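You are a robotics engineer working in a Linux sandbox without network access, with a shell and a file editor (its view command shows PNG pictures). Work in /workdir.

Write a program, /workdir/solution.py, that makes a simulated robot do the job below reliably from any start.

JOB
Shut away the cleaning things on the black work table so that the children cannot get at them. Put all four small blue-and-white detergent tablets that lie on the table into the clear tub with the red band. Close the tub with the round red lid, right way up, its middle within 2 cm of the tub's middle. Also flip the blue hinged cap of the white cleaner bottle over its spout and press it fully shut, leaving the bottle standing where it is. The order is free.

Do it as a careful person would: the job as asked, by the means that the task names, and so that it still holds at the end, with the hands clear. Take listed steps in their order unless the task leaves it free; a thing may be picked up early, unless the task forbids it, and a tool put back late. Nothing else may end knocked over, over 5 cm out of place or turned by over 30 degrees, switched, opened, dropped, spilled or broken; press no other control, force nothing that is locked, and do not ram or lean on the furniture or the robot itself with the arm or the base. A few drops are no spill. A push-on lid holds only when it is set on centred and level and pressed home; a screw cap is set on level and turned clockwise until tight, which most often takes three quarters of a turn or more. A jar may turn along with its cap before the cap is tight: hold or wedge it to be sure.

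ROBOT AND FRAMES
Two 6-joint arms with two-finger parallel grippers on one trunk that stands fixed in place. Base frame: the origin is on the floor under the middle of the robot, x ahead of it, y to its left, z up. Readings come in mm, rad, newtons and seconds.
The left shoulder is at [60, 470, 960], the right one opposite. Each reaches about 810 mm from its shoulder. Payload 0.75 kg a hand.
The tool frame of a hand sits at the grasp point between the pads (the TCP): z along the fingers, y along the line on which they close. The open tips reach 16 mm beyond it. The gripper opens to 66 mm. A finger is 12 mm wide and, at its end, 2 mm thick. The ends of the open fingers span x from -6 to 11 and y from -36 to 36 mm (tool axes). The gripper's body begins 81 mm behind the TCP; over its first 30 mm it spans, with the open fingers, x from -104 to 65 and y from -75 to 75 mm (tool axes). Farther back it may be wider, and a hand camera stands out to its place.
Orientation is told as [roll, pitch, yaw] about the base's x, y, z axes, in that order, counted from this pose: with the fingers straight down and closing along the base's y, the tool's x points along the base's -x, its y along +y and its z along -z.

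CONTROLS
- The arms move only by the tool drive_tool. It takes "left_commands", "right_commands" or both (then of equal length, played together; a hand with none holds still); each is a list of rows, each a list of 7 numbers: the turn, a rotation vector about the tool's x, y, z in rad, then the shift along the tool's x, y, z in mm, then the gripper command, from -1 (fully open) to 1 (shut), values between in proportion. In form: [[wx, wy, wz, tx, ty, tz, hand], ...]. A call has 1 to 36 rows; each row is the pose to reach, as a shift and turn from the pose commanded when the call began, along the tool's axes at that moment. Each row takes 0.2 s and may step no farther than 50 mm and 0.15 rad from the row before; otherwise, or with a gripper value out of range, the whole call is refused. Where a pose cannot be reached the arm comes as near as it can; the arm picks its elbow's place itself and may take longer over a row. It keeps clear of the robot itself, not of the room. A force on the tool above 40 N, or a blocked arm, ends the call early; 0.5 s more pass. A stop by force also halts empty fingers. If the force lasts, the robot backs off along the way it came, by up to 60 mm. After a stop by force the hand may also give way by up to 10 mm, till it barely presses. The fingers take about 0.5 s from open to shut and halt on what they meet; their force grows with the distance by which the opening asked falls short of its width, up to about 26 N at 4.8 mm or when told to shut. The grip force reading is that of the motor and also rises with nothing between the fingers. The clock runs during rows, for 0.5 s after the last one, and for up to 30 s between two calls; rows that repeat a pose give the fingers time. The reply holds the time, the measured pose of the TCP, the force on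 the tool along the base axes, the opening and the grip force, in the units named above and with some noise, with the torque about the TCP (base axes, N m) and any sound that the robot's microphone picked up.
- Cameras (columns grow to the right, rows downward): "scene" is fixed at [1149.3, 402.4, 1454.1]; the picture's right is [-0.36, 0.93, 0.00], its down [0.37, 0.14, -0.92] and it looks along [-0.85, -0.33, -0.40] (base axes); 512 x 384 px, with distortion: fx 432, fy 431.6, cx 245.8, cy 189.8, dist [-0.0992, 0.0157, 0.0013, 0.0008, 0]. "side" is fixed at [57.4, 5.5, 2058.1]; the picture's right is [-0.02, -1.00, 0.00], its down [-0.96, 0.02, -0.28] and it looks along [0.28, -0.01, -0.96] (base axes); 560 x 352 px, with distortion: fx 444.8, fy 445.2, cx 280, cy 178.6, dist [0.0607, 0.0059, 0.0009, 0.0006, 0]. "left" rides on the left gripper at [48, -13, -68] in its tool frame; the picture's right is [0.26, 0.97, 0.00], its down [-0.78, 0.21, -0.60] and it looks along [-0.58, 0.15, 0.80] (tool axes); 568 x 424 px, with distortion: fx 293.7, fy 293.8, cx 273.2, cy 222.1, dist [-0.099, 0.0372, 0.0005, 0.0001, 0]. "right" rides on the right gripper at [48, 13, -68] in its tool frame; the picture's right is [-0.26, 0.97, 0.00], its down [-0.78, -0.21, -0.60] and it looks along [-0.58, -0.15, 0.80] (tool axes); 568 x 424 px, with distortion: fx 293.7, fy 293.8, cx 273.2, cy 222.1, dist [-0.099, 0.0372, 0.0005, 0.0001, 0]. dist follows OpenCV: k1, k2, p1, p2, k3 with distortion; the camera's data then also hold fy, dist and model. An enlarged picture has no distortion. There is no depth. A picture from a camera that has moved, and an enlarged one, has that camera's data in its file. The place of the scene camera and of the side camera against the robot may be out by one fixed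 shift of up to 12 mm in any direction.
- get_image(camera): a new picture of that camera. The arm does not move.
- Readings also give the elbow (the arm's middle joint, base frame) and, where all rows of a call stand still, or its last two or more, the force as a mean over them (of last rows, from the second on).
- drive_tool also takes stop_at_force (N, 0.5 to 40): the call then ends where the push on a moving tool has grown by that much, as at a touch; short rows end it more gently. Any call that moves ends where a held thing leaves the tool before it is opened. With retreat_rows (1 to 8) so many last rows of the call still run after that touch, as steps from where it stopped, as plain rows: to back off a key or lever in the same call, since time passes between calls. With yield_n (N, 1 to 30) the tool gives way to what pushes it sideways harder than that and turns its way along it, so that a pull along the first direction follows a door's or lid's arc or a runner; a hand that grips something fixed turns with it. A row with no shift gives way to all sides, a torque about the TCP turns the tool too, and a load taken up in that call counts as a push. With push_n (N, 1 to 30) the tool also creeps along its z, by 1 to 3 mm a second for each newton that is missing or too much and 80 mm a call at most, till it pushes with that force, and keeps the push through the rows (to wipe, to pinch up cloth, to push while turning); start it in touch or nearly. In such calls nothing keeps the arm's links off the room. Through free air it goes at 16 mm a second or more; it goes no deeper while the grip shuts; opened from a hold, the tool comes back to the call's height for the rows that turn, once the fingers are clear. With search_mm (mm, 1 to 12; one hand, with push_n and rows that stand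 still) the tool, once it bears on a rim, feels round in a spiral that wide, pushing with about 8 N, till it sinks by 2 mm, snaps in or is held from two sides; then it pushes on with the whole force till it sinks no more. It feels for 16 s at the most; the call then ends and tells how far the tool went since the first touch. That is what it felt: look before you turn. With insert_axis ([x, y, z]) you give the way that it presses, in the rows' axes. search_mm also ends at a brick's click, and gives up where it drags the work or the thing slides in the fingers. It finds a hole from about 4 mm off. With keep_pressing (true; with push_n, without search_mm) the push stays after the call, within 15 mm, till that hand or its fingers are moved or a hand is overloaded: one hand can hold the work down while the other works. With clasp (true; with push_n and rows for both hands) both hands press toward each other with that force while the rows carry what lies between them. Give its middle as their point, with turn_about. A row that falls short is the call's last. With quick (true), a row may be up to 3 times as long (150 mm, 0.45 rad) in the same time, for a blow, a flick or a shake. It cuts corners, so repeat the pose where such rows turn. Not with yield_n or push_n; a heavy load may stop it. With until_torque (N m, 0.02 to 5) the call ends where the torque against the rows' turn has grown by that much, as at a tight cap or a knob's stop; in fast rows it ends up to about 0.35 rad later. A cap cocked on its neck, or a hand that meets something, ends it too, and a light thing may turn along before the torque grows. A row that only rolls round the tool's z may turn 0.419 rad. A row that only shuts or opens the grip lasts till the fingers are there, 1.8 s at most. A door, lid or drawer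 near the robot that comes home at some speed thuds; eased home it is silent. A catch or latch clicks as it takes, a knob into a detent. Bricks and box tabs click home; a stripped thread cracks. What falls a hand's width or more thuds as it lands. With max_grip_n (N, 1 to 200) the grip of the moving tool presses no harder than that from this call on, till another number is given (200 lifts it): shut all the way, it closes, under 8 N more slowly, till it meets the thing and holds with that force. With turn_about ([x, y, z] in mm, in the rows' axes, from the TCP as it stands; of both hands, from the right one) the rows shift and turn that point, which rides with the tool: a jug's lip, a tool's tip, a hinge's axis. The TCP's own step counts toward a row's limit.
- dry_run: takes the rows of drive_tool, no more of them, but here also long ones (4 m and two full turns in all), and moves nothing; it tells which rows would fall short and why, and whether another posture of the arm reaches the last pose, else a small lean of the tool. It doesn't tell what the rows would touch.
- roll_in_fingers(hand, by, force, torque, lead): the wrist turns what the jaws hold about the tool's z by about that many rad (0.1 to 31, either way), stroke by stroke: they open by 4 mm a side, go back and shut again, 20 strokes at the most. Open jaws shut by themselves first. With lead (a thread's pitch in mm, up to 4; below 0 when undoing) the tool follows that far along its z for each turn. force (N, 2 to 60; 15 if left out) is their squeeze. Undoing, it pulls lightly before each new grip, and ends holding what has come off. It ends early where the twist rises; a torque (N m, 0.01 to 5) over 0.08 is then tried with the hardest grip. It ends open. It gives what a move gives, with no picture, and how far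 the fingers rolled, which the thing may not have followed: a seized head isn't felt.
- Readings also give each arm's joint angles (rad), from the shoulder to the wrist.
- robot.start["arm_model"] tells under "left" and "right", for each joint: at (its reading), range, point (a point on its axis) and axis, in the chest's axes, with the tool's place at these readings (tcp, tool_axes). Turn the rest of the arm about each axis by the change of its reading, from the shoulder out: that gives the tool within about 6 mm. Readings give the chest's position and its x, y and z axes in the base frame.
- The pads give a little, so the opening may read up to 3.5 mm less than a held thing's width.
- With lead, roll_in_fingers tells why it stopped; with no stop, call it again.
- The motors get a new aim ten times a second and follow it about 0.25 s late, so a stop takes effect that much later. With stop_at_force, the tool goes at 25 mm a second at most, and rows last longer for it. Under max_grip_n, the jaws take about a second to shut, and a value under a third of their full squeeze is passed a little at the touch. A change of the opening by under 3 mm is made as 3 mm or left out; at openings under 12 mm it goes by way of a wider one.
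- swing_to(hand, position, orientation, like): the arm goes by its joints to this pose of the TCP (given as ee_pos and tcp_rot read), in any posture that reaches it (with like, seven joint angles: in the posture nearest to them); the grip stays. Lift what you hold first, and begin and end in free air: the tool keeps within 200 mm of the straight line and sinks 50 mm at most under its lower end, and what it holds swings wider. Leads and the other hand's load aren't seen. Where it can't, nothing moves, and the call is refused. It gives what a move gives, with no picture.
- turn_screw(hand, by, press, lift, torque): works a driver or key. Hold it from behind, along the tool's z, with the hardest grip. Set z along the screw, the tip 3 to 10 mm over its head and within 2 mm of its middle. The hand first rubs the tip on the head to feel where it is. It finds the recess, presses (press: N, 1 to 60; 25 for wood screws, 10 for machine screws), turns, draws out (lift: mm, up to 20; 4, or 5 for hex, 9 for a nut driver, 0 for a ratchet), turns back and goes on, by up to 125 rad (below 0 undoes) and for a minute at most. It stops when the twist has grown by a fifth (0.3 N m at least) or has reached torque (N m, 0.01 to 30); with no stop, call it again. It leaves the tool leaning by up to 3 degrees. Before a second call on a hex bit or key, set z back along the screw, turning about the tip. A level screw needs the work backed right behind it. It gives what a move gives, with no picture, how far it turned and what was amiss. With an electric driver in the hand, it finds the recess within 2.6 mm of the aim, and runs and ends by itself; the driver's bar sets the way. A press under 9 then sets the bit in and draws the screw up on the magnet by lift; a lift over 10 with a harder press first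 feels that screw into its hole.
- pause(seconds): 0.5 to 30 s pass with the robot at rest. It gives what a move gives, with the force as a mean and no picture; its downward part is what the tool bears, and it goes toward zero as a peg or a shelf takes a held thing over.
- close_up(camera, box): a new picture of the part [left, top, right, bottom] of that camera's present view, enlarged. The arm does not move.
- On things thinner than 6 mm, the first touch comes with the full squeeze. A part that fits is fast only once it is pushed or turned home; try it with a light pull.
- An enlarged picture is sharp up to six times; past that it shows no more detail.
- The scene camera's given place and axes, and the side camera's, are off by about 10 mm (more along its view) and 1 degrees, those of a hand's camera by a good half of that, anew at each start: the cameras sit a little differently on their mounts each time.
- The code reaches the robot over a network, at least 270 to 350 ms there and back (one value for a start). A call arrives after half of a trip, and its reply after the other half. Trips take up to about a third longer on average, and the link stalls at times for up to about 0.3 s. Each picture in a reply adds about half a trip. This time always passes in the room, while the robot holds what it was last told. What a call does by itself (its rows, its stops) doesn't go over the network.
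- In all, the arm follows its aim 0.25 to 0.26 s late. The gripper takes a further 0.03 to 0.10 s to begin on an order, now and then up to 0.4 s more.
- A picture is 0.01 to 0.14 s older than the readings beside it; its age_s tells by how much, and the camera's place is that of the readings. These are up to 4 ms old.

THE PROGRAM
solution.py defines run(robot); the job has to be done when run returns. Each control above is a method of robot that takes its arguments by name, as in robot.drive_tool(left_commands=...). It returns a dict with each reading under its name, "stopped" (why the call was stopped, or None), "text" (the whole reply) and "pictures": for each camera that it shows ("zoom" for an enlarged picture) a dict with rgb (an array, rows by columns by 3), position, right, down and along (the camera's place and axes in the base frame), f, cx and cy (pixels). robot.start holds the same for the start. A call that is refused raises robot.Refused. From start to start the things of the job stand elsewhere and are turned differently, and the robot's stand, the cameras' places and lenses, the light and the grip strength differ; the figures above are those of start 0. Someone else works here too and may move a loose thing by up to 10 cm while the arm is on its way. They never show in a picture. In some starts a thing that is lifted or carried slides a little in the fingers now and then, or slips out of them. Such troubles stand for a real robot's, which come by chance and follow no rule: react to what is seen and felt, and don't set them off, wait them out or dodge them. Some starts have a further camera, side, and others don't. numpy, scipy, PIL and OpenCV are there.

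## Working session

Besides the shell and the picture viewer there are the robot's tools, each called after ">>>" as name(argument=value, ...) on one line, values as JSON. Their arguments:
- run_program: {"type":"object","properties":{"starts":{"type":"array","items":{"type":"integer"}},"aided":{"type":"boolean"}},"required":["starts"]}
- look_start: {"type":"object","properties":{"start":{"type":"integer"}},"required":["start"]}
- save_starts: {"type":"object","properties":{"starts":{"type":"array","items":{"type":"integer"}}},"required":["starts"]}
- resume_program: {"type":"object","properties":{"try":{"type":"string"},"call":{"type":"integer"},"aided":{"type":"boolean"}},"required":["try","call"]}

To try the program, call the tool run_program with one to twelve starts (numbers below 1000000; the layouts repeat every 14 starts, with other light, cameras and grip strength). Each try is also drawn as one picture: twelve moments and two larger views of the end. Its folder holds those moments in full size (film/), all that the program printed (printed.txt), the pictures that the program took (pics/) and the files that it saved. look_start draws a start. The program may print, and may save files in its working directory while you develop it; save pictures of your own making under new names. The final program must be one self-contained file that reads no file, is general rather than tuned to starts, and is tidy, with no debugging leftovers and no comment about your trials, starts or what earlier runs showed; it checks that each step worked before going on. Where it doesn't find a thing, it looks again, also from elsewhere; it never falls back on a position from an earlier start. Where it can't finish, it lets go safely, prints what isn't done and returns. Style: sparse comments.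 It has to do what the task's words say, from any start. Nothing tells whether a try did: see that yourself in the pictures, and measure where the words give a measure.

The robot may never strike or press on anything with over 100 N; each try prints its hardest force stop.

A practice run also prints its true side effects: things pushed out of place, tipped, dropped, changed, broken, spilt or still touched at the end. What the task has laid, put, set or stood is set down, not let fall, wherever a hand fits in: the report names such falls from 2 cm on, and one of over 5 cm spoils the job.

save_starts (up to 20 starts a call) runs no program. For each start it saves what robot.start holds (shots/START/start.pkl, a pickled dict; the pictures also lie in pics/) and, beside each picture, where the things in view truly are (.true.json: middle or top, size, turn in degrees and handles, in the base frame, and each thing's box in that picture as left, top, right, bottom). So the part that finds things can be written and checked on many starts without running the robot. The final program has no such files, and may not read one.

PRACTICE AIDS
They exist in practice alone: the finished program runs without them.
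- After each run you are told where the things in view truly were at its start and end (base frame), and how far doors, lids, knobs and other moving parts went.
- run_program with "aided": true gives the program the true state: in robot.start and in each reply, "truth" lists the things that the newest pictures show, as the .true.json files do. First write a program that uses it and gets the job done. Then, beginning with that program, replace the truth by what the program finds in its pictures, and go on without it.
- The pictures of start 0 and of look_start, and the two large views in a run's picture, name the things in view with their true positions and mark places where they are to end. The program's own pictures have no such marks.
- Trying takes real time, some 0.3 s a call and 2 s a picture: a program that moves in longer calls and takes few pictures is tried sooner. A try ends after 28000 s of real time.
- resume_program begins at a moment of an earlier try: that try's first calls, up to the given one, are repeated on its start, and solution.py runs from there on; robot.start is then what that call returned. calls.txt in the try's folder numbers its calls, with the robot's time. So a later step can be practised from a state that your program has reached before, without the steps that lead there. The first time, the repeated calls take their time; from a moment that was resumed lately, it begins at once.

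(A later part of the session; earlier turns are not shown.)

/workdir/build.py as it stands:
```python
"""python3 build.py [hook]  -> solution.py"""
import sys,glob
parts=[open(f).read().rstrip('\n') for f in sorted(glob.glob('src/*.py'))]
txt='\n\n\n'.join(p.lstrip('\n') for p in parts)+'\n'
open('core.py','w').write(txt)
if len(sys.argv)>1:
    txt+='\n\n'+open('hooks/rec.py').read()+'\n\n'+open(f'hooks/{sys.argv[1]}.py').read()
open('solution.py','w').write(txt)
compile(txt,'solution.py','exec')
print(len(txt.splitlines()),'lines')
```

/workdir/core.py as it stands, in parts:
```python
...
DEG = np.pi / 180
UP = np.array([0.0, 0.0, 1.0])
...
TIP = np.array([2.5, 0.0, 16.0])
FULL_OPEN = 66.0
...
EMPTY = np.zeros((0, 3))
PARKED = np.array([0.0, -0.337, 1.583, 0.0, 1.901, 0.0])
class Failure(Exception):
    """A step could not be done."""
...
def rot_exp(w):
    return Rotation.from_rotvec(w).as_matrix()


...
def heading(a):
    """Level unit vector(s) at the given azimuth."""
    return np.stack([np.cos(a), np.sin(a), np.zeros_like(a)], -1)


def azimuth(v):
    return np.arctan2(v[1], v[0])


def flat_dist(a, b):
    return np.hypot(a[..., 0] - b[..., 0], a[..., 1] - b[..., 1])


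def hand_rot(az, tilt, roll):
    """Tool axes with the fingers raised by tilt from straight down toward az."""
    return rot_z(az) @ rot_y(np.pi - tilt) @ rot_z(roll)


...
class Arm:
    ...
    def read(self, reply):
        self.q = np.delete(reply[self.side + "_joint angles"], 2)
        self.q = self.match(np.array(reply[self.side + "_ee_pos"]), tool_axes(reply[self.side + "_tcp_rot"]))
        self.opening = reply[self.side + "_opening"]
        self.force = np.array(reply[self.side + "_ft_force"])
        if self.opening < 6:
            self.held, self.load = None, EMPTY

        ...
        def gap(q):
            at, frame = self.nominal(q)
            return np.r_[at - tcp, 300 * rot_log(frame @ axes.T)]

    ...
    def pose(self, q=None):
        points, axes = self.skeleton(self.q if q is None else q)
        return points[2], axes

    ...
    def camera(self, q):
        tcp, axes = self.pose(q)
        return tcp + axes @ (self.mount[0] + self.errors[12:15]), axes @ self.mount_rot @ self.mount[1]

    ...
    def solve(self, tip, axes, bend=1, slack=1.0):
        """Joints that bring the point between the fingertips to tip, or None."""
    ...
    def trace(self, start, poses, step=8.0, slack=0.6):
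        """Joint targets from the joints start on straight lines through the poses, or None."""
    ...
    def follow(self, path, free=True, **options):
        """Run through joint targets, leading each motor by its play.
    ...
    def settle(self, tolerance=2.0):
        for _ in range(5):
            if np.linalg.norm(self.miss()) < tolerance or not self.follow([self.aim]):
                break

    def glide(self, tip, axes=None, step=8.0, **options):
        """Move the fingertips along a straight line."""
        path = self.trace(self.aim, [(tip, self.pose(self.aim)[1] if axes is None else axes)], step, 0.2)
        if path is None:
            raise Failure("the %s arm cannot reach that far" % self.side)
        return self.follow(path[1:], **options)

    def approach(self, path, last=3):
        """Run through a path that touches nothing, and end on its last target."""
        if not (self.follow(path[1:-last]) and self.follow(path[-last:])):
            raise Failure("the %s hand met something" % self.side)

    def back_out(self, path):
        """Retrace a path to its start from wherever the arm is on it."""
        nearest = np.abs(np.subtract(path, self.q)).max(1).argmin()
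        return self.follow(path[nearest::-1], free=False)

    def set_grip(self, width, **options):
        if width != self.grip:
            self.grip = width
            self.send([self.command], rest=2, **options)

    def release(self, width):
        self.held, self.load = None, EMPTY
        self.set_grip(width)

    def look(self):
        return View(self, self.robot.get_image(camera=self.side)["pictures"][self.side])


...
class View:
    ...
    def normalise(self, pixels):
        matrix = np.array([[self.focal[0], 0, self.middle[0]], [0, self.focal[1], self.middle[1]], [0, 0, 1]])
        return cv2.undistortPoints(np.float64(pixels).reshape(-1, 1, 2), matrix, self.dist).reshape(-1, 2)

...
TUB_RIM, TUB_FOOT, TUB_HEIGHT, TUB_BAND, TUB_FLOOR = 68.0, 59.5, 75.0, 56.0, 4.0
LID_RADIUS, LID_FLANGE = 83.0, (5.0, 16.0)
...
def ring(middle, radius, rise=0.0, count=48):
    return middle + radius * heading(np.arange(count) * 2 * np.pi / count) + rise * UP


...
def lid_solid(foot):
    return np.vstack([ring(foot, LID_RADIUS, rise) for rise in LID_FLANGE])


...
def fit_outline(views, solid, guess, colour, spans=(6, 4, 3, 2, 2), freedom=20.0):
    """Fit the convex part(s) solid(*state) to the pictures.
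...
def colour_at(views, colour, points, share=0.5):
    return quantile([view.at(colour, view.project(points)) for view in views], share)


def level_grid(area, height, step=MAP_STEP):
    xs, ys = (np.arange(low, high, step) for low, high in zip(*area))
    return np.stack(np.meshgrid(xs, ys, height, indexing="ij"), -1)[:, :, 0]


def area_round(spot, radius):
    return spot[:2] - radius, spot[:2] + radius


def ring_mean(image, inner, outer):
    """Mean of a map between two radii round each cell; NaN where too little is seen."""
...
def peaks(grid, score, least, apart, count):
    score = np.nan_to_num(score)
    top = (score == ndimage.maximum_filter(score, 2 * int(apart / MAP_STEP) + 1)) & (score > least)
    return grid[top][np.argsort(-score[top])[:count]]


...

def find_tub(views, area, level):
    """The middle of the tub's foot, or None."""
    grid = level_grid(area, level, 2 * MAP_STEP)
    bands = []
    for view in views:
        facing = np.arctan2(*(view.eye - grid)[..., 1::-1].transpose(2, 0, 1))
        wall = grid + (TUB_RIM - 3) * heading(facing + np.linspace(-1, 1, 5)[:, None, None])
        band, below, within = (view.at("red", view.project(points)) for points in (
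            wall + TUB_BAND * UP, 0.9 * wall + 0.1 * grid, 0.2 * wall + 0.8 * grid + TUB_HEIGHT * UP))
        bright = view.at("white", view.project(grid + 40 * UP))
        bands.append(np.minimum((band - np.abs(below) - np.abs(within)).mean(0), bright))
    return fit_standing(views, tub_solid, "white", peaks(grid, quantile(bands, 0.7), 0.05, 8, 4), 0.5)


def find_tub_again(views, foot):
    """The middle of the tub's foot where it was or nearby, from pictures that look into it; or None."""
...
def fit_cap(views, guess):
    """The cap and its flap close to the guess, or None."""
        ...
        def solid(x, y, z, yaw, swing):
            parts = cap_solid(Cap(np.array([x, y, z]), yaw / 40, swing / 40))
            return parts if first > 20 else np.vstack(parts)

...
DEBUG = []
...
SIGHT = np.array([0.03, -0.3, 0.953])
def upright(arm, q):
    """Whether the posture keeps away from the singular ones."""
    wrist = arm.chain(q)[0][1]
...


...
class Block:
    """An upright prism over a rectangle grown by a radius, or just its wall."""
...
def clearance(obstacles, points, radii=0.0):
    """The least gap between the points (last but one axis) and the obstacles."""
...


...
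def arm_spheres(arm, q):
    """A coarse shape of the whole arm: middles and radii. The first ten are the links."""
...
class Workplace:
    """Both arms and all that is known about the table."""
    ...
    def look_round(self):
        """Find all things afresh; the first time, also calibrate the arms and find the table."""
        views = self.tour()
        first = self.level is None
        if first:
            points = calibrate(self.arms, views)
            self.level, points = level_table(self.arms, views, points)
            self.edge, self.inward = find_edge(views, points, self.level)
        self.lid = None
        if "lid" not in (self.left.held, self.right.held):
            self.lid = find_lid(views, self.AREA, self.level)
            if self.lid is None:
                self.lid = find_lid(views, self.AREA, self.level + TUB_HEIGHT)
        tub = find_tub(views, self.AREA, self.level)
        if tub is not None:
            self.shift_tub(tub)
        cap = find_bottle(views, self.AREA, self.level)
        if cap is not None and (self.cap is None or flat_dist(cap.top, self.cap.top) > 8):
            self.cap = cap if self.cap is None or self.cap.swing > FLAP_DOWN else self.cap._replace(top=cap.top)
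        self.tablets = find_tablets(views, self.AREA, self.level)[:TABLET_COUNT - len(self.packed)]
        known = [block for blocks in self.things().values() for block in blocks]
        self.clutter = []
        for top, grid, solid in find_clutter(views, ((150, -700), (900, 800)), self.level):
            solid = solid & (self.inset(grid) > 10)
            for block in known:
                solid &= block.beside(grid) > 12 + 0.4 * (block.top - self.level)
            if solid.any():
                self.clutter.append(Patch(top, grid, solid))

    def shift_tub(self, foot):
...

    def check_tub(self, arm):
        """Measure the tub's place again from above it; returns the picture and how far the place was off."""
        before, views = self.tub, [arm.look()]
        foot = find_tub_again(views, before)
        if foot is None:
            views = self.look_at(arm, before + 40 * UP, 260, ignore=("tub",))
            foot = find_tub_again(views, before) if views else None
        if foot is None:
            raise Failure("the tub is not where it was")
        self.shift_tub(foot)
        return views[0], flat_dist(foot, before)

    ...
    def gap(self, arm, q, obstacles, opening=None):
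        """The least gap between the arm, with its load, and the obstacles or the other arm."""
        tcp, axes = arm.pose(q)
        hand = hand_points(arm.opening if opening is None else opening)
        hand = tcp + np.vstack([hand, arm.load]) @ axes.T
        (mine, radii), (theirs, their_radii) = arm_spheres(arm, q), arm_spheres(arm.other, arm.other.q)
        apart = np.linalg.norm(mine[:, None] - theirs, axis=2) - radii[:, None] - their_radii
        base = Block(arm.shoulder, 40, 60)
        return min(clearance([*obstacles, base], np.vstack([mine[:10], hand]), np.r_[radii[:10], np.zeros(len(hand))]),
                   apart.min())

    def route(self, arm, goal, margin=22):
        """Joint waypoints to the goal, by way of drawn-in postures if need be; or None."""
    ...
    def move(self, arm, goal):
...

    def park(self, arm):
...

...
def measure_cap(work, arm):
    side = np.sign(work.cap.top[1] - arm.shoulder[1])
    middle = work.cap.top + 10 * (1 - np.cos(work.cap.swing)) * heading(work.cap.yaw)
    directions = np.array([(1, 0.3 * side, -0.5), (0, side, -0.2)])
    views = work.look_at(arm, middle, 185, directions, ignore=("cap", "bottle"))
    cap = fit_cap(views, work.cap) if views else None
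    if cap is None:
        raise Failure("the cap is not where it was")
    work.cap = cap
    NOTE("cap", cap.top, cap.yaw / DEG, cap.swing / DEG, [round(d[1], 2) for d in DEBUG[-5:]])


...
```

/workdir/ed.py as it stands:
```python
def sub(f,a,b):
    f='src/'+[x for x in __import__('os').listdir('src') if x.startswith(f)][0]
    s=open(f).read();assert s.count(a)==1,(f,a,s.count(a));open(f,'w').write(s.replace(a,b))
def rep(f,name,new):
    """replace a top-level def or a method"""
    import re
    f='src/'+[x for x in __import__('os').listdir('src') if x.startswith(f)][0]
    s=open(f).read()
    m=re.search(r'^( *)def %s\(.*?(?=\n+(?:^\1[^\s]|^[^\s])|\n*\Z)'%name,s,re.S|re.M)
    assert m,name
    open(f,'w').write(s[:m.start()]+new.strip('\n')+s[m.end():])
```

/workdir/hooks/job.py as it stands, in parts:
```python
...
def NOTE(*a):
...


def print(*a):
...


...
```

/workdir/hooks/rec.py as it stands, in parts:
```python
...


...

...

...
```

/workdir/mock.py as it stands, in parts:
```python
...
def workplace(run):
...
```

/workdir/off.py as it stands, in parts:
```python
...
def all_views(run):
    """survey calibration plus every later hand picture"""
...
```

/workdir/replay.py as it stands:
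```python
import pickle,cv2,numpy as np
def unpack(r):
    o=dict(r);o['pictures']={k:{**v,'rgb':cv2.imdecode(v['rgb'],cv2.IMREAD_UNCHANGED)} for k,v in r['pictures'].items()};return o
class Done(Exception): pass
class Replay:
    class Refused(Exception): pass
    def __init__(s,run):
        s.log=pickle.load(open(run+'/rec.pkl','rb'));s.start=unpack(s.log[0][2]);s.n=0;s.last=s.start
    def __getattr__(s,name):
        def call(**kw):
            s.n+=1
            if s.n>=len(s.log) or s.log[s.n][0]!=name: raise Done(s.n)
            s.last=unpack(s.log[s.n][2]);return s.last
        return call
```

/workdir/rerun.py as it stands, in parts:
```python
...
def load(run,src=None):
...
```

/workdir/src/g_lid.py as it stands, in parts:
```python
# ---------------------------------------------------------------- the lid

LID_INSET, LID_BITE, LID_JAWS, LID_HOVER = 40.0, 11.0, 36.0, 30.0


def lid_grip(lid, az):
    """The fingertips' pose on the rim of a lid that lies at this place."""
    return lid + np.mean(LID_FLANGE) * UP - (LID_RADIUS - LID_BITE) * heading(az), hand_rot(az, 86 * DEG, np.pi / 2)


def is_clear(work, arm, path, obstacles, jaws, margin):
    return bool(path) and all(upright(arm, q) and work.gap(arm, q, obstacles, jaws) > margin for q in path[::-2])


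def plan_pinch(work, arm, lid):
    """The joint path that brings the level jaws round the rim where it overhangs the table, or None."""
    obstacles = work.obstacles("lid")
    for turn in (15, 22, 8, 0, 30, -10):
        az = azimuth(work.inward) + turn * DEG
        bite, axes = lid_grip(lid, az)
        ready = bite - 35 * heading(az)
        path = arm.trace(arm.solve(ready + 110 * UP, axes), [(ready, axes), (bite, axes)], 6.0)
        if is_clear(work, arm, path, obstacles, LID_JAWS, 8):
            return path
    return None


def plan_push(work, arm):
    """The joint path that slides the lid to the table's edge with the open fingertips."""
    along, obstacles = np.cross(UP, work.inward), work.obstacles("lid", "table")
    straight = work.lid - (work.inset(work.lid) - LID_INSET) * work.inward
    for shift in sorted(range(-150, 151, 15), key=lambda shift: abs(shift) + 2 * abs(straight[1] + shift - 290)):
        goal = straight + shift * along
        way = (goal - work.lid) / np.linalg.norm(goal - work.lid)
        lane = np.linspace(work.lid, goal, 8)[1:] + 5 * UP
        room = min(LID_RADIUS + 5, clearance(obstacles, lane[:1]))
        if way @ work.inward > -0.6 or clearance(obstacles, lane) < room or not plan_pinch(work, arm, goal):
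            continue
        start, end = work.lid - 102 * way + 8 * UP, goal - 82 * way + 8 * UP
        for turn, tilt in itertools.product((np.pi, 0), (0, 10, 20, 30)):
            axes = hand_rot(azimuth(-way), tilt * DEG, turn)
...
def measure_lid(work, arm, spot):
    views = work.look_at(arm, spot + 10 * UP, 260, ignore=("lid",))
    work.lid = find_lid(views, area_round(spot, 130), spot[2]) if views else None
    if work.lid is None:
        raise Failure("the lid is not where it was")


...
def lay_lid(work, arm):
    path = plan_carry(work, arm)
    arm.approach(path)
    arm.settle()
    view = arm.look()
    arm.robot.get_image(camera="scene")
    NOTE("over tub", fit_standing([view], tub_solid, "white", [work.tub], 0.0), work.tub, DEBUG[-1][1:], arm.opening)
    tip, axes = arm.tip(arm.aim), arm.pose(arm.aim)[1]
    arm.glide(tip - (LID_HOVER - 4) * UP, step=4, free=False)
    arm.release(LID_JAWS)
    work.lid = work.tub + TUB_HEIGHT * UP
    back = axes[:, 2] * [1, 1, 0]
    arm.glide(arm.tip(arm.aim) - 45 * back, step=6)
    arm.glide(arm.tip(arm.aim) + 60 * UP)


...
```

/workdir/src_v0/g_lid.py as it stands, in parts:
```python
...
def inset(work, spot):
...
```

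View /workdir/v/a.png

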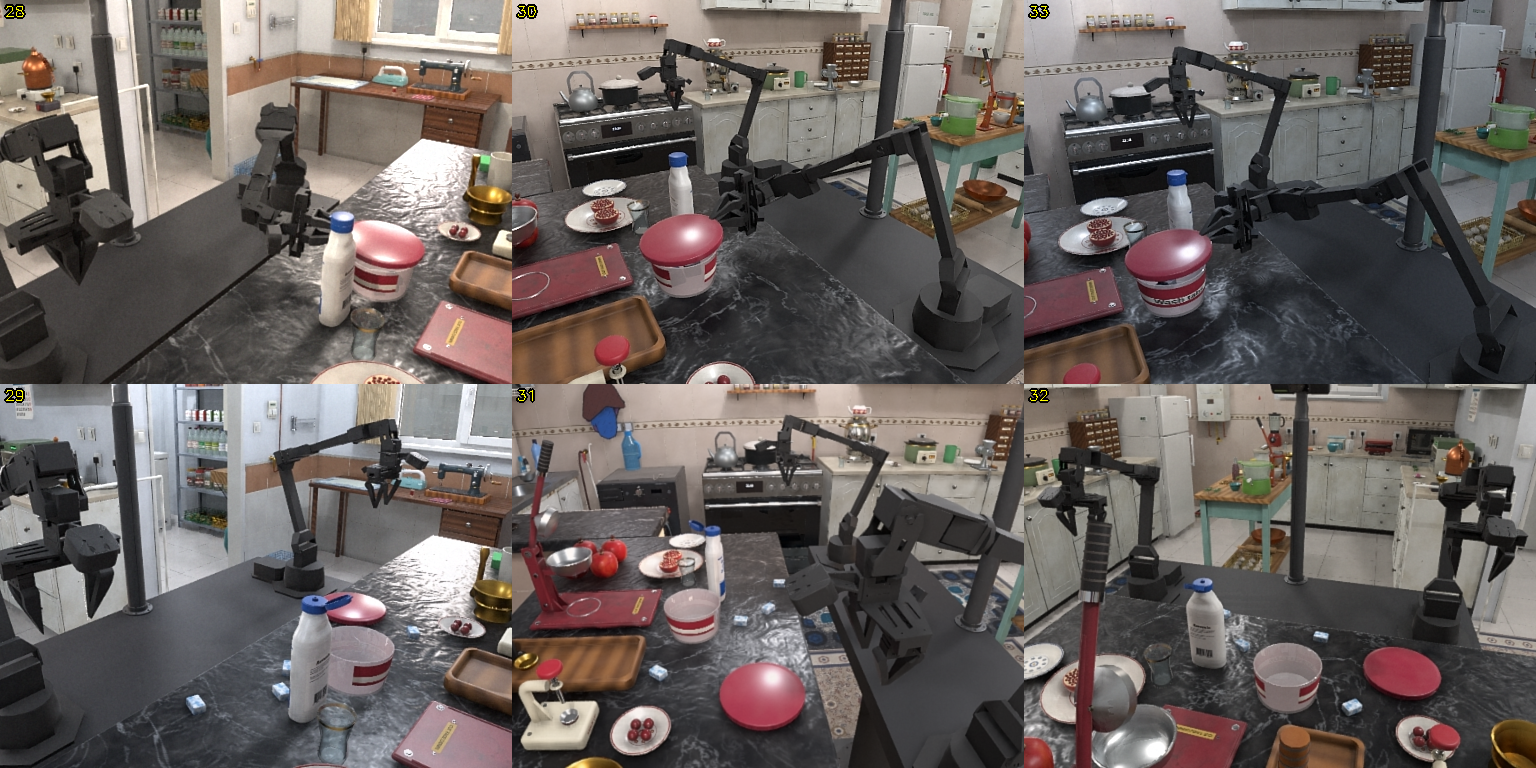

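```bash
cd /workdir && python3 - <<'EOF'
from ed import *
rep('c_','fit_standing','''
def fit_round(views, solid, colour, spot, play=0.1):
    """Fit a round thing close to the spot; play is how freely its rim may rise and dip."""
    def placed(x, y, z, a, b):
        return solid(np.zeros(3)) @ rot_exp([a / 80, b / 80, 0]).T + [x, y, z]

    state, support, seen = fit_outline(views, placed, (*spot, 0, 0), colour, (12, 7, 4, 3, 2),
                                       np.array([20, 20, 2 + play, play, play]))
    DEBUG.append((state, support, seen))
    return state[:3], support * (abs(state[2] - spot[2]) < 10 + 2 * play), seen


def fit_standing(views, solid, colour, spots, least, play=0.1):
    """The foot of the round thing that fits best close to one of the spots, or None."""
    best = None
    for spot in spots:
        place, support, seen = fit_round(views, solid, colour, spot, play)
        if support > least and seen > 0.15:
            least, best = support, np.r_[place[:2], spot[2]]
    return best
''')
rep('c_','find_lid','''
def find_lid(views, area, level, play=0.1):
    """The middle of the underside of the lid if it is at this level, or None."""
    grid = level_grid(area, level + 14)
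    red = colour_at(views, "red", grid)
    spots = peaks(grid, ring_mean(red, 55, 80) - ring_mean(red, 87, 100), 0.1, 40, 4)
    return fit_standing(views, lid_solid, "red", spots - 14 * UP, 0.6 if play < 1 else 0.4, play)
''')
sub('c_','''def find_tub(views, area, level):''','''def find_tub(views, area, level, least=0.5):''')
sub('c_','''0.05, 8, 4), 0.5)''','''0.05, 8, 4), least)''')
rep('d_','look_at','''
    def look_at(self, arm, target, distance, directions=(-UP,), ignore=(), size=20):
        """One picture of the target per direction, seen along it as nearly and as freely as the arm can."""
        tcp, axes = arm.pose()
        eye, frame = arm.camera(arm.q)
        lens, sight = (eye - tcp) @ axes - TIP, axes.T @ frame @ SIGHT
        obstacles, screens = self.obstacles(), self.obstacles("table", "clutter", "tablets", *ignore)
        spheres, radii = arm_spheres(arm.other, arm.other.q)
        depths = np.linspace(40, distance, 20)
        cone = size * (1 - depths / distance) + 10
        options = []
        for turn, tilt, roll in itertools.product(range(-75, 76, 25), range(0, 91, 15), range(-165, 180, 30)):
            axes = hand_rot(azimuth(target - arm.shoulder) + turn * DEG, tilt * DEG, roll * DEG)
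            ray = axes @ sight
            q = arm.solve(target - distance * ray - axes @ lens, axes, slack=2)
            if q is not None and upright(arm, q):
                line = target - np.outer(depths, ray)
                beside = np.linalg.norm(line[:, None] - spheres, axis=2) - radii - cone[:, None]
                options.append((q, ray, max(0, -min(clearance(screens, line, cone), beside.min())) / size))
        views, rays = [], []
        for direction in directions:
            def cost(option):
                q, ray, hidden = option
                return (0.25 * np.abs(q - arm.q).sum() + 3 * np.linalg.norm(ray - direction / np.linalg.norm(direction))
                        + sum(3 * max(0, 0.4 - np.linalg.norm(ray - used)) / 0.4 for used in rays) + 5 * hidden)

            for q, ray, _ in sorted(options, key=cost):
                if self.gap(arm, q, obstacles) > 25 and self.route(arm, q):
                    self.move(arm, q)
                    views.append(arm.look())
                    rays.append(ray)
                    break
        if not views:
            raise Failure("the %s arm has no place to look from" % arm.side)
        return views
''')
sub('d_','''            foot = find_tub_again(views, before) if views else None
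''','''            foot = find_tub_again(views, before)
''')
sub('d_','''260, ignore=("tub",))''','''260, ignore=("tub",), size=70)''')
sub('e_','''    cap = fit_cap(views, work.cap) if views else None
''','''    cap = fit_cap(views, work.cap)
''')
sub('d_','''                self.lid = find_lid(views, self.AREA, self.level + TUB_HEIGHT)
''','''                self.lid = find_lid(views, self.AREA, self.level + TUB_HEIGHT, 3)
''')
open('src/g_lid.py','w').write('''# ---------------------------------------------------------------- the lid

LID_INSET, LID_BITE, LID_JAWS, LID_HOVER, LID_DROOP = 40.0, 11.0, 36.0, 30.0, 12.0


def lid_grip(lid, az):
    """The fingertips' pose on the rim of a lid that lies at this place."""
    return lid + np.mean(LID_FLANGE) * UP - (LID_RADIUS - LID_BITE) * heading(az), hand_rot(az, 86 * DEG, np.pi / 2)


def is_clear(work, arm, path, obstacles, jaws, margin):
    return bool(path) and all(upright(arm, q) and work.gap(arm, q, obstacles, jaws) > margin for q in path[::-2])


def plan_pinch(work, arm, lid):
    """The joint path that brings the level jaws round the rim where it overhangs the table, or None."""
    obstacles = work.obstacles("lid")
    for turn in (15, 22, 8, 0, 30, -10):
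        az = azimuth(work.inward) + turn * DEG
        bite, axes = lid_grip(lid, az)
        ready = bite - 35 * heading(az)
        path = arm.trace(arm.solve(ready + 110 * UP, axes), [(ready, axes), (bite, axes)], 6.0)
        if is_clear(work, arm, path, obstacles, LID_JAWS, 8):
            return path
    return None


def plan_push(work, arm, goal):
    """The joint path that slides the lid to the goal with the open fingertips, or None."""
    way, obstacles = (goal - work.lid) / np.linalg.norm(goal - work.lid), work.obstacles("lid", "table")
    start, end = work.lid - 102 * way + 8 * UP, goal - 82 * way + 8 * UP
    for turn, tilt in itertools.product((np.pi, 0), (0, 10, 20, 30, -10, -20, -30)):
        axes = hand_rot(azimuth(-way), tilt * DEG, turn)
        stops = start, end, end - 10 * way, end - 10 * way + 70 * UP
        path = arm.trace(arm.solve(start + 70 * UP, axes), [(stop, axes) for stop in stops])
        if is_clear(work, arm, path, obstacles, FULL_OPEN, 4):
            return path
    return None


def plan_slide(work, arm):
    """A place at the table's edge where the lid can be gripped, and the path that pushes it there."""
    along, obstacles = np.cross(UP, work.inward), work.obstacles("lid", "table")
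    straight = work.lid - (work.inset(work.lid) - LID_INSET) * work.inward
    for shift in sorted(range(-150, 151, 15), key=lambda shift: abs(shift) + 2 * abs(straight[1] + shift - 290)):
        goal = straight + shift * along
        lane = np.linspace(work.lid, goal, 8)[1:] + 5 * UP
        room = min(LID_RADIUS + 5, clearance(obstacles, lane[:1]))
        if abs(shift) < 1.3 * (work.inset(work.lid) - LID_INSET) and clearance(obstacles, lane) >= room:
            path = plan_pinch(work, arm, goal) and plan_push(work, arm, goal)
            if path:
                return goal, path
    raise Failure("the lid cannot be slid to the table's edge")


def held_lid(arm, q):
    """The middle of the underside of the held lid."""
    tcp, axes = arm.pose(q)
    return tcp + axes @ arm.load.mean(0) - (np.mean(LID_FLANGE) + LID_DROOP) * UP


def plan_carry(work, arm):
    """The joint path of the held lid to just above the tub."""
    for az, side in itertools.product(range(15, -46, -10), (45, 90, 0)):
        axes = lid_grip(work.tub, az * DEG)[1]
        over = (work.tub + (TUB_HEIGHT + LID_HOVER + LID_DROOP + np.mean(LID_FLANGE)) * UP
                - axes @ (arm.load.mean(0) - TIP))
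        path = arm.trace(arm.aim, [(over - 60 * heading(-side * DEG), axes), (over, axes)], 12.0)
        if is_clear(work, arm, path, work.obstacles("lid"), LID_JAWS, 4):
            down = arm.trace(path[-1], [(over - (LID_HOVER + 5) * UP, axes)])
            if is_clear(work, arm, down, work.obstacles("lid", "tub", "table"), LID_JAWS, 4):
                return path
    raise Failure("the lid has no free way to the tub")


def check_lid(work, arm, tolerance):
    """Make sure that the lid has stayed, as far as the hand's camera shows it."""
    foot, support, seen = fit_round([arm.look()], lid_solid, "red", work.lid, 3 * (work.lid[2] > work.level + 1) + 0.1)
    NOTE("check lid", foot - work.lid, support, seen)
    if seen > 0.2 and (support < 0.3 or flat_dist(foot, work.lid) > tolerance):
        raise Failure("the lid is not where it was")


def push_lid(work, arm, goal, path):
    work.park(arm.other)
    arm.set_grip(FULL_OPEN)
    work.move(arm, path[0])
    check_lid(work, arm, 7)
    if not (arm.follow(path[1:5]) and arm.follow(path[5:10]) and arm.follow(path[10:], free=False)):
        arm.back_out(path)
        raise Failure("the lid did not slide")
    work.lid = goal


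def slide_lid(work, arm):
    """Slide the lid until it overhangs the table's edge."""
    push_lid(work, arm, *plan_slide(work, arm))
    views = work.look_at(arm, work.lid + 10 * UP, 260, ignore=("lid",), size=80)
    work.lid = find_lid(views, area_round(work.lid, 130), work.level)
    if work.lid is None:
        raise Failure("the lid is not where it was")


def lift_lid(work, arm):
    path = plan_pinch(work, arm, work.lid)
    work.park(arm.other)
    arm.set_grip(LID_JAWS)
    work.move(arm, path[0])
    try:
        arm.approach(path[:-5], 6)
        arm.settle()
        check_lid(work, arm, 22)
        arm.approach(path[-6:])
        arm.settle()
        arm.set_grip(0, max_grip_n=200)
        if not 8 < arm.opening < 18:
            arm.release(LID_JAWS)
            raise Failure("the fingers missed the lid")
    except Failure:
        arm.back_out(path)
        raise
    tcp, axes = arm.pose(arm.aim)
    arm.held, arm.load, work.lid = "lid", (lid_solid(work.lid) - tcp) @ axes, None
    tip = arm.tip(arm.aim)
    if not (arm.glide(tip + 20 * UP, step=4) and arm.glide(tip + 30 * UP + 30 * work.inward)
            and arm.glide(tip + 115 * UP + 30 * work.inward)):
        raise Failure("the lid did not come up")


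def measure_pair(work, arm):
    """Measure the tub and the lid above it from the same pictures."""
    side = np.sign(work.tub[1] - arm.shoulder[1])
    directions = np.array([(1, 0.2 * side, -0.9), (0.2, side, -1.5)])
    views = work.look_at(arm, work.tub + 60 * UP, 280, directions, ignore=("lid", "tub"), size=80)
    lid = find_lid(views, area_round(work.lid, 130), work.lid[2], 4)
    NOTE("pair lid", [np.r_[d[0] - [*work.lid, 0, 0], d[1:]] for d in DEBUG[-2:]])
    tub = fit_standing(views, tub_solid, "white", [work.tub], 0.2)
    NOTE("pair tub", np.r_[DEBUG[-1][0] - [*work.tub, 0, 0], DEBUG[-1][1:]])
    if tub is None:
        tub = find_tub(views, area_round(work.tub, 130), work.level)
    if lid is None or tub is None:
        raise Failure("the tub or its lid is not where it was")
    work.lid = lid
    work.shift_tub(tub)


def lay_lid(work, arm):
    """Hold the lid over the tub until the other arm sees it centred, then set it down."""
    for _ in range(3):
        work.park(arm.other)
        arm.approach(plan_carry(work, arm))
        arm.settle()
        work.lid = held_lid(arm, arm.q)
        measure_pair(work, arm.other)
        arm.load = arm.load + (work.lid - held_lid(arm, arm.q)) @ arm.pose()[1]
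        if flat_dist(work.lid, work.tub) < 15:
            break
    else:
        raise Failure("the lid does not come over the tub")
    work.park(arm.other)
    over = arm.tip() + (work.tub - work.lid) * [1, 1, 0]
    NOTE("lay", work.lid - work.tub)
    if not (arm.glide(over - 12 * UP) and arm.glide(over - (LID_HOVER + 3) * UP, step=4, free=False)):
        raise Failure("the lid did not come down")
    arm.release(LID_JAWS)
    work.lid = work.tub + TUB_HEIGHT * UP
    arm.glide(arm.tip(arm.aim) - 45 * arm.pose(arm.aim)[1][:, 2] * [1, 1, 0], step=6)
    arm.glide(arm.tip(arm.aim) + 60 * UP)


def centre_lid(work):
    """Nudge the lid on the tub toward its middle."""
    goal = work.tub + TUB_HEIGHT * UP
    for arm in work.arms:
        path = plan_push(work, arm, goal)
        if path:
            return push_lid(work, arm, goal, path)
    raise Failure("the lid is not on the middle of the tub")


def close_tub(work):
    arm = work.left
    for _ in range(8):
        if work.tub is None or (work.lid is None and arm.held is None):
            raise Failure("the tub or its lid was not found")
        if arm.held == "lid":
            lay_lid(work, arm)
        elif work.lid[2] > work.level + 1:
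            arm.set_grip(FULL_OPEN)
            work.park(arm.other)
            measure_pair(work, arm)
            NOTE("closed", work.lid - work.tub)
            if flat_dist(work.lid, work.tub) < 13:
                return
            centre_lid(work)
        elif work.inset(work.lid) < LID_INSET + 12 and plan_pinch(work, arm, work.lid):
            lift_lid(work, arm)
        else:
            slide_lid(work, arm)
    raise Failure("the lid is not on the tub")
''')
EOF
python3 build.py job
cat > t.py <<'EOF'
from off import *
for k in (28,30,33):
    run='runs/021_start%d'%k
    arms,views,z,pts,truth=all_views(run)
    L=open(run+'/notes.txt').read().split('\n')
    tub=find_tub(views[:20],Workplace.AREA,z)
    for n in [int(l[:4]) for l in L if 'closed' in l[:14]][:3]:
        vs=[v for v in views if v.n<n][-2:]
        core.DEBUG.clear();lid=find_lid(vs,area_round(tub,130),z+75,4);print(k,[np.r_[d[0]-[*tub,0,0],d[1:]] for d in core.DEBUG])
        t=fit_standing(vs,tub_solid,'white',[tub],0.2);d=core.DEBUG[-1];print('   tub',np.r_[d[0]-[*tub,0,0],d[1:]])
        vs=[v for v in views if v.n>n][:20]
        if len(vs)==20:
            core.DEBUG.clear();print('  survey',find_lid(vs,Workplace.AREA,z),find_lid(vs,Workplace.AREA,z+75,3),[round(d[1],2) for d in core.DEBUG]);core.DEBUG.clear();print('   ',find_tub(vs,Workplace.AREA,z,.2)-tub,[round(d[1],2) for d in core.DEBUG])
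EOF
python3 t.py 2>&1 | sed 's/np.float64//g;s/array//g'
```

```text
1687 lines
28 [([-31.26,  -9.09,  76.74,  -0.74,  -0.85,   0.15,   1.8 ]), ([  -0.21, -101.21,   73.36,    0.51,    0.07,    0.11,    1.72])]
   tub [ 0.78 -0.66 -0.84  0.   -0.    0.34  1.98]
  survey None [ 519.07   72.72 1004.73] [(0.09), (0.3), (0.23), (0.04), (0.7), (0.19), (0.14), (0.07)]
Traceback (most recent call last):
  File "/workdir/t.py", line 13, in <module>
    core.DEBUG.clear();print('  survey',find_lid(vs,Workplace.AREA,z),find_lid(vs,Workplace.AREA,z+75,3),[round(d[1],2) for d in core.DEBUG]);core.DEBUG.clear();print('   ',find_tub(vs,Workplace.AREA,z,.2)-tub,[round(d[1],2) for d in core.DEBUG])
                                                                                                                                                                             ~~~~~~~~~~~~~~~~~~~~~~~~~~~~~~~~^~~~
TypeError: unsupported operand type(s) for -: 'NoneType' and 'float'
```

```bash
cd /workdir && cat > t.py <<'EOF'
from off import *
def around(p): return np.vstack([p,ring(p,20,0,6),ring(p,40,0,12)])
for k in (28,30,33):
    run='runs/021_start%d'%k
    arms,views,z,pts,truth=all_views(run)
    L=open(run+'/notes.txt').read().split('\n')
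    tub=find_tub(views[:20],Workplace.AREA,z)
    for n in [int(l[:4]) for l in L if 'closed' in l[:14]][:2]:
      for vs in ([v for v in views if v.n<n][-2:],[v for v in views if v.n>n][:20]):
        for name,solid,col,h,play in(('lid',lid_solid,'red',75,4),('tub',tub_solid,'white',0,.1)):
            core.DEBUG.clear();t=time.time();lid=fit_standing(vs,solid,col,around(tub+h*UP+[5,5,0]),0.1,play)
            best=max(core.DEBUG,key=lambda d:d[1]);good=[d for d in core.DEBUG if flat_dist(d[0],best[0])<4]
            print(k,len(vs),name,np.r_[best[0]-[*tub,0,0],best[1:]],len(good),'wrong',max([0]+[round(d[1],2) for d in core.DEBUG if flat_dist(d[0],best[0])>=8]),round(time.time()-t,1))
EOF
python3 t.py 2>&1 | sed 's/np.float64//g;s/array//g'
```

```text
28 2 lid [ 1.4  -2.   73.37 -2.9   0.43  0.52  1.92] 3 wrong 0.27 0.2
28 2 tub [ 0.82 -0.64 -0.85  0.   -0.    0.34  1.98] 2 wrong 0.17 0.1
28 20 lid [ 1.16 -1.71 73.81 -2.26  0.53  0.72 14.95] 13 wrong 0.25 2.1
28 20 tub [ 1.26 -0.76 -0.89 -0.   -0.    0.27 15.17] 3 wrong 0.15 0.6
28 2 lid [ 2.27 -2.84 73.95 -2.08  0.93  0.52  1.9 ] 6 wrong 0.39 0.3
28 2 tub [ 0.02 -0.38  0.08  0.   -0.    0.36  2.  ] 3 wrong 0.15 0.1
28 20 lid [ 1.18 -1.91 73.55 -2.02  0.53  0.73 14.95] 13 wrong 0.25 2.2
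28 20 tub [ 1.42 -1.15 -1.33 -0.    0.    0.29 15.18] 3 wrong 0.17 0.6
cal time 4.2
30 2 lid [ 1.02 -1.85 73.71 -2.47  0.08  0.55  1.95] 7 wrong 0.25 0.3
30 2 tub [ 0.06 -0.21 -0.19 -0.    0.    0.37  1.98] 3 wrong 0.19 0.1
30 20 lid [ 0.52 -0.84 74.19 -2.43 -0.86  0.72 13.07] 11 wrong 0.34 2.2
30 20 tub [ 0.39 -0.24 -0.24  0.   -0.    0.25 14.  ] 2 wrong 0.18 0.7
30 2 lid [ 0.69 -1.32 73.18 -1.98  0.46  0.6   1.85] 7 wrong 0.34 0.2
30 2 tub [-0.17 -0.35 -0.93 -0.   -0.    0.37  2.  ] 3 wrong 0.21 0.1
30 20 lid [ 0.31 -0.69 74.32 -2.71 -0.56  0.72 13.1 ] 12 wrong 0.32 2.1
30 20 tub [ 0.26 -0.28 -0.21  0.   -0.    0.25 14.05] 2 wrong 0.17 0.7
33 2 lid [ 0.51 -1.72 73.65 -2.96  0.31  0.56  2.  ] 7 wrong 0.29 0.2
33 2 tub [ 0.09 -0.25 -0.58  0.   -0.    0.4   2.  ] 3 wrong 0.18 0.1
33 20 lid [ 0.33 -1.27 73.86 -2.83  0.38  0.7  15.52] 13 wrong 0.39 2.0
33 20 tub [ 0.74 -0.61 -0.8  -0.   -0.    0.25 16.02] 3 wrong 0.15 0.6
33 2 lid [ 0.31 -1.39 73.6  -2.86  0.64  0.5   1.85] 5 wrong 0.31 0.3
33 2 tub [ 0.28 -0.17 -1.07 -0.    0.    0.4   2.  ] 2 wrong 0.2 0.1
33 20 lid [ 0.1  -1.25 74.19 -3.03  0.51  0.71 15.55] 13 wrong 0.22 2.1
33 20 tub [ 0.56 -0.69 -0.6   0.   -0.    0.25 16.05] 3 wrong 0.14 0.6
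```

```bash
cd /workdir && python3 - <<'EOF'
from ed import *
rep('c_','find_tub_again','''
def find_again(views, solid, colour, spot, least, play=0.1, radius=112):
    """The foot of a round thing at the spot or, less readily, near it; or None."""
    starts = level_grid(area_round(spot, radius), spot[2], 16.0).reshape(-1, 3)
    best = None
    for start in sorted(starts[flat_dist(starts, spot) <= radius], key=lambda start: flat_dist(start, spot)):
        place, support, seen = fit_round(views, solid, colour, start, play)
        merit = support - 0.001 * flat_dist(place, spot) / np.clip(seen, 0.01, 1)
        if merit > least:
            least, best = merit, np.r_[place[:2], spot[2]]
        if merit > 0.7:
            break
    NOTE("   again", colour, None if best is None else best - spot, least)
    return best
''')
sub('c_','''def find_tub(views, area, level, least=0.5):''','''def find_tub(views, area, level):''')
sub('c_','''0.05, 8, 4), least)''','''0.05, 8, 4), 0.5)''')
sub('c_','0.6 if play < 1 else 0.4, play)','0.55, play)')
sub('d_','''        foot = find_tub_again(views, before)
        if foot is None:
''','''        foot = find_again(views, tub_solid, "white", before, 0.55)
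        if foot is None:
''')
sub('d_','''            foot = find_tub_again(views, before)
''','''            foot = find_again(views, tub_solid, "white", before, 0.55)
''')
sub('d_','''        if tub is not None:
            self.shift_tub(tub)
''','''        if tub is None and self.lid is not None and self.lid[2] > self.level + 1:
            tub = find_again(views, tub_solid, "white", self.lid - TUB_HEIGHT * UP, 0.15, radius=64)
        if tub is not None:
            self.shift_tub(tub)
''')
sub('g_','''find_lid(views, area_round(work.lid, 130), work.level)''','''find_again(views, lid_solid, "red", work.lid, 0.55)''')
sub('g_','''    lid = find_lid(views, area_round(work.lid, 130), work.lid[2], 4)
    NOTE("pair lid", [np.r_[d[0] - [*work.lid, 0, 0], d[1:]] for d in DEBUG[-2:]])
    tub = fit_standing(views, tub_solid, "white", [work.tub], 0.2)
    NOTE("pair tub", np.r_[DEBUG[-1][0] - [*work.tub, 0, 0], DEBUG[-1][1:]])
    if tub is None:
        tub = find_tub(views, area_round(work.tub, 130), work.level)
''','''    lid = find_again(views, lid_solid, "red", work.lid, 0.35, 4, 48)
    tub = find_again(views, tub_solid, "white", work.tub, 0.2)
''')
EOF
python3 build.py job
cat > t.py <<'EOF'
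from off import *
core.NOTE=lambda *a:None
rng=np.random.default_rng(0)
for k in (28,30,31):
    run='runs/021_start%d'%k
    arms,views,z,pts,truth=all_views(run)
    tub=find_tub(views[:20],Workplace.AREA,z);out=[]
    for v in views[20:]:
        tcp,ax=v.arm.pose(v.q)
        if flat_dist(tcp,tub)<60 and tcp[2]<z+160:
            t=time.time();o=[]
            for d in (0,30,60,100):
                p=find_again([v],tub_solid,'white',tub+d*heading(rng.uniform(0,7)),0.55);o.append(None if p is None else round(flat_dist(p,tub)))
            p=find_again([v],tub_solid,'white',tub+170*heading(rng.uniform(0,7)),0.55)
            out.append((o,None if p is None else round(flat_dist(p,tub)),round(time.time()-t,1)))
    print(out)
EOF
python3 t.py 2>&1 | sed 's/np.float64//g;s/array//g'
```

```text
1693 lines
[([0, 0, 0, 0], None, 0.3), ([1, 1, 1, 1], None, 0.3), ([1, 1, 1, 1], None, 0.3), ([1, 1, 1, 1], None, 0.3), ([1, 1, 1, 1], None, 0.3), ([0, 0, 0, 0], None, 0.3), ([1, 1, 1, 1], None, 0.3), ([1, 1, 1, 1], None, 0.4)]
[([1, 1, 1, 1], None, 0.3), ([1, 1, 1, 1], None, 0.3), ([1, 1, 1, 1], None, 0.3), ([1, 1, 1, 1], None, 0.3), ([1, 1, 1, 1], None, 0.3), ([1, 1, 1, 1], None, 0.4), ([1, 1, 1, 1], None, 0.3), ([1, 1, 1, 1], None, 0.3)]
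[([1, 1, 1, 1], None, 0.3), ([0, 0, 0, 0], None, 0.3), ([0, 0, 0, 0], None, 0.3), ([1, 1, 1, 1], None, 0.3), ([0, 0, 0, 0], None, 0.5), ([0, 1, 1, 0], None, 0.4), ([1, 1, 1, 1], None, 0.5), ([1, 1, 0, 1], None, 0.4)]Traceback (most recent call last):
  File "<stdin>", line 20, in <module>
  File "/workdir/ed.py", line 3, in sub
    s=open(f).read();assert s.count(a)==1,(f,a,s.count(a));open(f,'w').write(s.replace(a,b))
                            ^^^^^^^^^^^^^
AssertionError: ('src/d_plan.py', '        foot = find_tub_again(views, before)\n        if foot is None:\n', 2)
```

```bash
cd /workdir && sed -i 's/find_tub_again(views, before)/find_again(views, tub_solid, "white", before, 0.55)/' src/d_plan.py && python3 - <<'EOF'
from ed import *
sub('d_','''        if tub is not None:
            self.shift_tub(tub)
''','''        if tub is None and self.lid is not None and self.lid[2] > self.level + 1:
            tub = find_again(views, tub_solid, "white", self.lid - TUB_HEIGHT * UP, 0.15, radius=64)
        if tub is not None:
            self.shift_tub(tub)
''')
sub('g_','''find_lid(views, area_round(work.lid, 130), work.level)''','''find_again(views, lid_solid, "red", work.lid, 0.55)''')
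sub('g_','''    lid = find_lid(views, area_round(work.lid, 130), work.lid[2], 4)
    NOTE("pair lid", [np.r_[d[0] - [*work.lid, 0, 0], d[1:]] for d in DEBUG[-2:]])
    tub = fit_standing(views, tub_solid, "white", [work.tub], 0.2)
    NOTE("pair tub", np.r_[DEBUG[-1][0] - [*work.tub, 0, 0], DEBUG[-1][1:]])
    if tub is None:
        tub = find_tub(views, area_round(work.tub, 130), work.level)
''','''    lid = find_again(views, lid_solid, "red", work.lid, 0.35, 4, 48)
    tub = find_again(views, tub_solid, "white", work.tub, 0.2)
''')
sub('d_','''        base = Block(arm.shoulder, 40, 60)
''','''        base = Block(arm.shoulder, 40, 60)
''')
EOF
python3 build.py job
cat > t.py <<'EOF'
from mock import *
core.NOTE=lambda *a:None
from core import *
for k in range(14):
    w=workplace('sv/%d'%k);w.tablets=[];w.cap=w.cap._replace(swing=0.)
    try:
        t=time.time();g,p=plan_slide(w,w.left);w.lid=g;a=w.left
        p=plan_pinch(w,a,g);a.follow(p);tcp,axes=a.pose(a.aim);a.held,a.load='lid',(lid_solid(w.lid)-tcp)@axes;w.lid=None;a.opening=a.grip=13
        a.glide(a.tip(a.aim)+115*UP+30*w.inward)
        a.approach(plan_carry(w,a));w.lid=held_lid(a,a.q)
        d=np.array([(1,0.2,-0.9),(0.2,1,-1.5)])
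        vs=w.look_at(w.right,w.tub+60*UP,280,d,ignore=('lid','tub'),size=80)
        out=[np.round((w.tub+60*UP-e)/280,1) for e,ax in vs];r=w.route(w.right,PARKED)
        w.park(w.right);a.held,a.load=None,EMPTY;a.opening=66;ok=[]
        for az in range(0,360,45):
            w.lid=w.tub+75*UP+20*heading(az*DEG);ok.append(''.join(x.side[0] for x in w.arms if plan_push(w,x,w.tub+75*UP)) or '-')
        print(k,w.tub,out,r and len(r),ok,round(time.time()-t,1))
    except Failure as e: print(k,e)
EOF
python3 t.py | sed 's/np.float64//g;s/array//g'
```

```text
1691 lines
0 the right arm has no place to look from
1 [500.37 -36.82 926.57] [([ 0.5,  0.7, -0.5]), ([ 0.2,  0.4, -0.9])] 2 ['-', '-', '-', 'l', '-', '-', '-', '-'] 0.4
2 the right arm has no place to look from
3 the right arm has no place to look from
4 the right arm has no place to look from
5 [503.45  63.36 929.73] [([-0.1,  0.9, -0.4]), ([-0.1,  0.9, -0.4])] 1 ['-', '-', 'l', 'l', 'l', '-', '-', '-'] 0.3
6 the right arm has no place to look from
7 the right arm has no place to look from
8 [474.47  80.93 923.74] [([ 0.4,  0.7, -0.5]), ([ 0.3,  0.5, -0.8])] 2 ['-', '-', 'l', 'l', 'l', '-', '-', '-'] 0.4
9 [562.47  72.9  929.11] [([-0. ,  0.9, -0.3]), ([-0. ,  0.9, -0.3])] 1 ['-', '-', '-', 'l', 'l', '-', '-', '-'] 0.3
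10 the right arm has no place to look from
11 [452.65 117.35 928.56] [([ 0.4,  0.6, -0.6]), ([ 0.3,  0.5, -0.8])] 2 ['-', '-', 'l', 'l', 'l', '-', '-', '-'] 0.4
12 the right arm has no place to look from
13 the right arm has no place to look from
```

```bash
cd /workdir && python3 - <<'EOF'
from ed import *
rep('d_','look_at','''
    def viewpoints(self, arm, target, distance, screens, size):
        """Postures that look at the target: the joints, the line of sight and what it lacks."""
        tcp, axes = arm.pose()
        eye, frame = arm.camera(arm.q)
        lens, sight = (eye - tcp) @ axes - TIP, axes.T @ frame @ SIGHT
        spheres, radii = arm_spheres(arm.other, arm.other.q)
        shares = np.linspace(0.2, 1, 20)
        cone = size * (1 - shares) + 10
        for turn, tilt, roll in itertools.product(range(-75, 76, 25), range(0, 106, 15), range(-165, 180, 30)):
            axes = hand_rot(azimuth(target - arm.shoulder) + turn * DEG, tilt * DEG, roll * DEG)
            ray = axes @ sight
            for stretch in (1, 1.3, 1.6):
                q = arm.solve(target - stretch * distance * ray - axes @ lens, axes, slack=2)
                if q is not None and upright(arm, q):
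                    line = target - np.outer(shares * stretch * distance, ray)
                    beside = np.linalg.norm(line[:, None] - spheres, axis=2) - radii - cone[:, None]
                    hidden = max(0, -min(clearance(screens, line, cone), beside.min())) / size
                    yield q, ray, 5 * hidden + 4 * (stretch - 1)

    def look_at(self, arm, target, distance, directions=(-UP,), ignore=(), size=20):
        """One picture of the target per direction, seen along it as nearly and as freely as the arm can."""
        screens = self.obstacles("table", "clutter", "tablets", *ignore)
        options, obstacles = list(self.viewpoints(arm, target, distance, screens, size)), self.obstacles()
        views, rays = [], []
        for direction in directions:
            def cost(option):
                q, ray, lack = option
                return (0.25 * np.abs(q - arm.q).sum() + 3 * np.linalg.norm(ray - direction / np.linalg.norm(direction))
                        + sum(3 * max(0, 0.4 - np.linalg.norm(ray - used)) / 0.4 for used in rays) + lack)

            for q, ray, _ in sorted(options, key=cost):
                if self.gap(arm, q, obstacles) > 25 and self.route(arm, q):
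                    self.move(arm, q)
                    views.append(arm.look())
                    rays.append(ray)
                    break
        if not views:
            raise Failure("the %s arm has no place to look from" % arm.side)
        return views
''')
EOF
python3 build.py job; sed -i 's/out=\[np.round((w.tub+60\*UP-e)\/280,1) for e,ax in vs\]/out=[np.round(e-w.tub) for e,ax in vs]/' t.py; python3 t.py | sed 's/np.float64//g;s/array//g'
```

```text
1696 lines
0 [518.33  74.   929.43] [([-169., -218.,  297.]), ([  34., -298.,  267.])] 1 ['-', '-', 'l', 'l', 'l', '-', '-', '-'] 0.5
1 [500.37 -36.82 926.57] [([-151., -183.,  209.]), ([ -55., -102.,  315.])] 2 ['-', '-', '-', 'l', '-', '-', '-', '-'] 0.5
2 [501.92 147.45 926.41] [([-162., -228.,  292.]), ([  35., -326.,  219.])] 1 ['-', '-', 'l', 'l', 'l', '-', '-', '-'] 0.5
3 [587.95  89.27 931.23] [([-186., -246.,  253.]), ([  -5., -328.,  217.])] 1 ['-', '-', '-', 'l', 'l', '-', '-', '-'] 0.5
4 [493.   119.92 928.61] [([ -34., -214.,  353.]), ([  46., -338.,  188.])] 1 ['-', '-', 'l', 'l', 'l', '-', '-', '-'] 0.5
5 [503.45  63.36 929.73] [([  19., -261.,  159.]), ([  35., -297.,  268.])] 1 ['-', '-', 'l', 'l', 'l', '-', '-', '-'] 0.5
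6 [523.51 129.38 926.98] [([-191., -265.,  220.]), ([ -63., -231.,  334.])] 1 ['-', '-', 'l', 'l', 'l', '-', '-', '-'] 0.4
7 [528.65 168.05 933.43] [([-169., -223.,  293.]), ([  63., -308.,  243.])] 1 ['-', '-', 'l', 'l', 'l', '-', '-', '-'] 0.5
8 [474.47  80.93 923.74] [([-121., -204.,  209.]), ([ -96., -137.,  285.])] 2 ['-', '-', 'l', 'l', 'l', '-', '-', '-'] 0.5
9 [562.47  72.9  929.11] [([   4., -262.,  158.]), ([   4., -262.,  158.])] 1 ['-', '-', '-', 'l', 'l', '-', '-', '-'] 0.5
10 [515.83  85.93 931.91] [([-169., -257.,  255.]), ([-133., -174.,  350.])] 1 ['-', '-', 'l', 'l', 'l', '-', '-', '-'] 0.5
11 [452.65 117.35 928.56] [([-119., -177.,  241.]), ([ -94., -163.,  371.])] 1 ['-', '-', 'l', 'l', 'l', '-', '-', '-'] 0.5
12 [603.56  95.65 927.29] [([-214., -249.,  217.]), ([  22., -312.,  246.])] 1 ['-', '-', '-', 'l', 'l', '-', '-', '-'] 0.5
13 [517.31  85.11 927.9 ] [([-166., -259.,  255.]), ([  35., -296.,  269.])] 1 ['-', '-', 'l', 'l', 'l', '-', '-', '-'] 0.5
```

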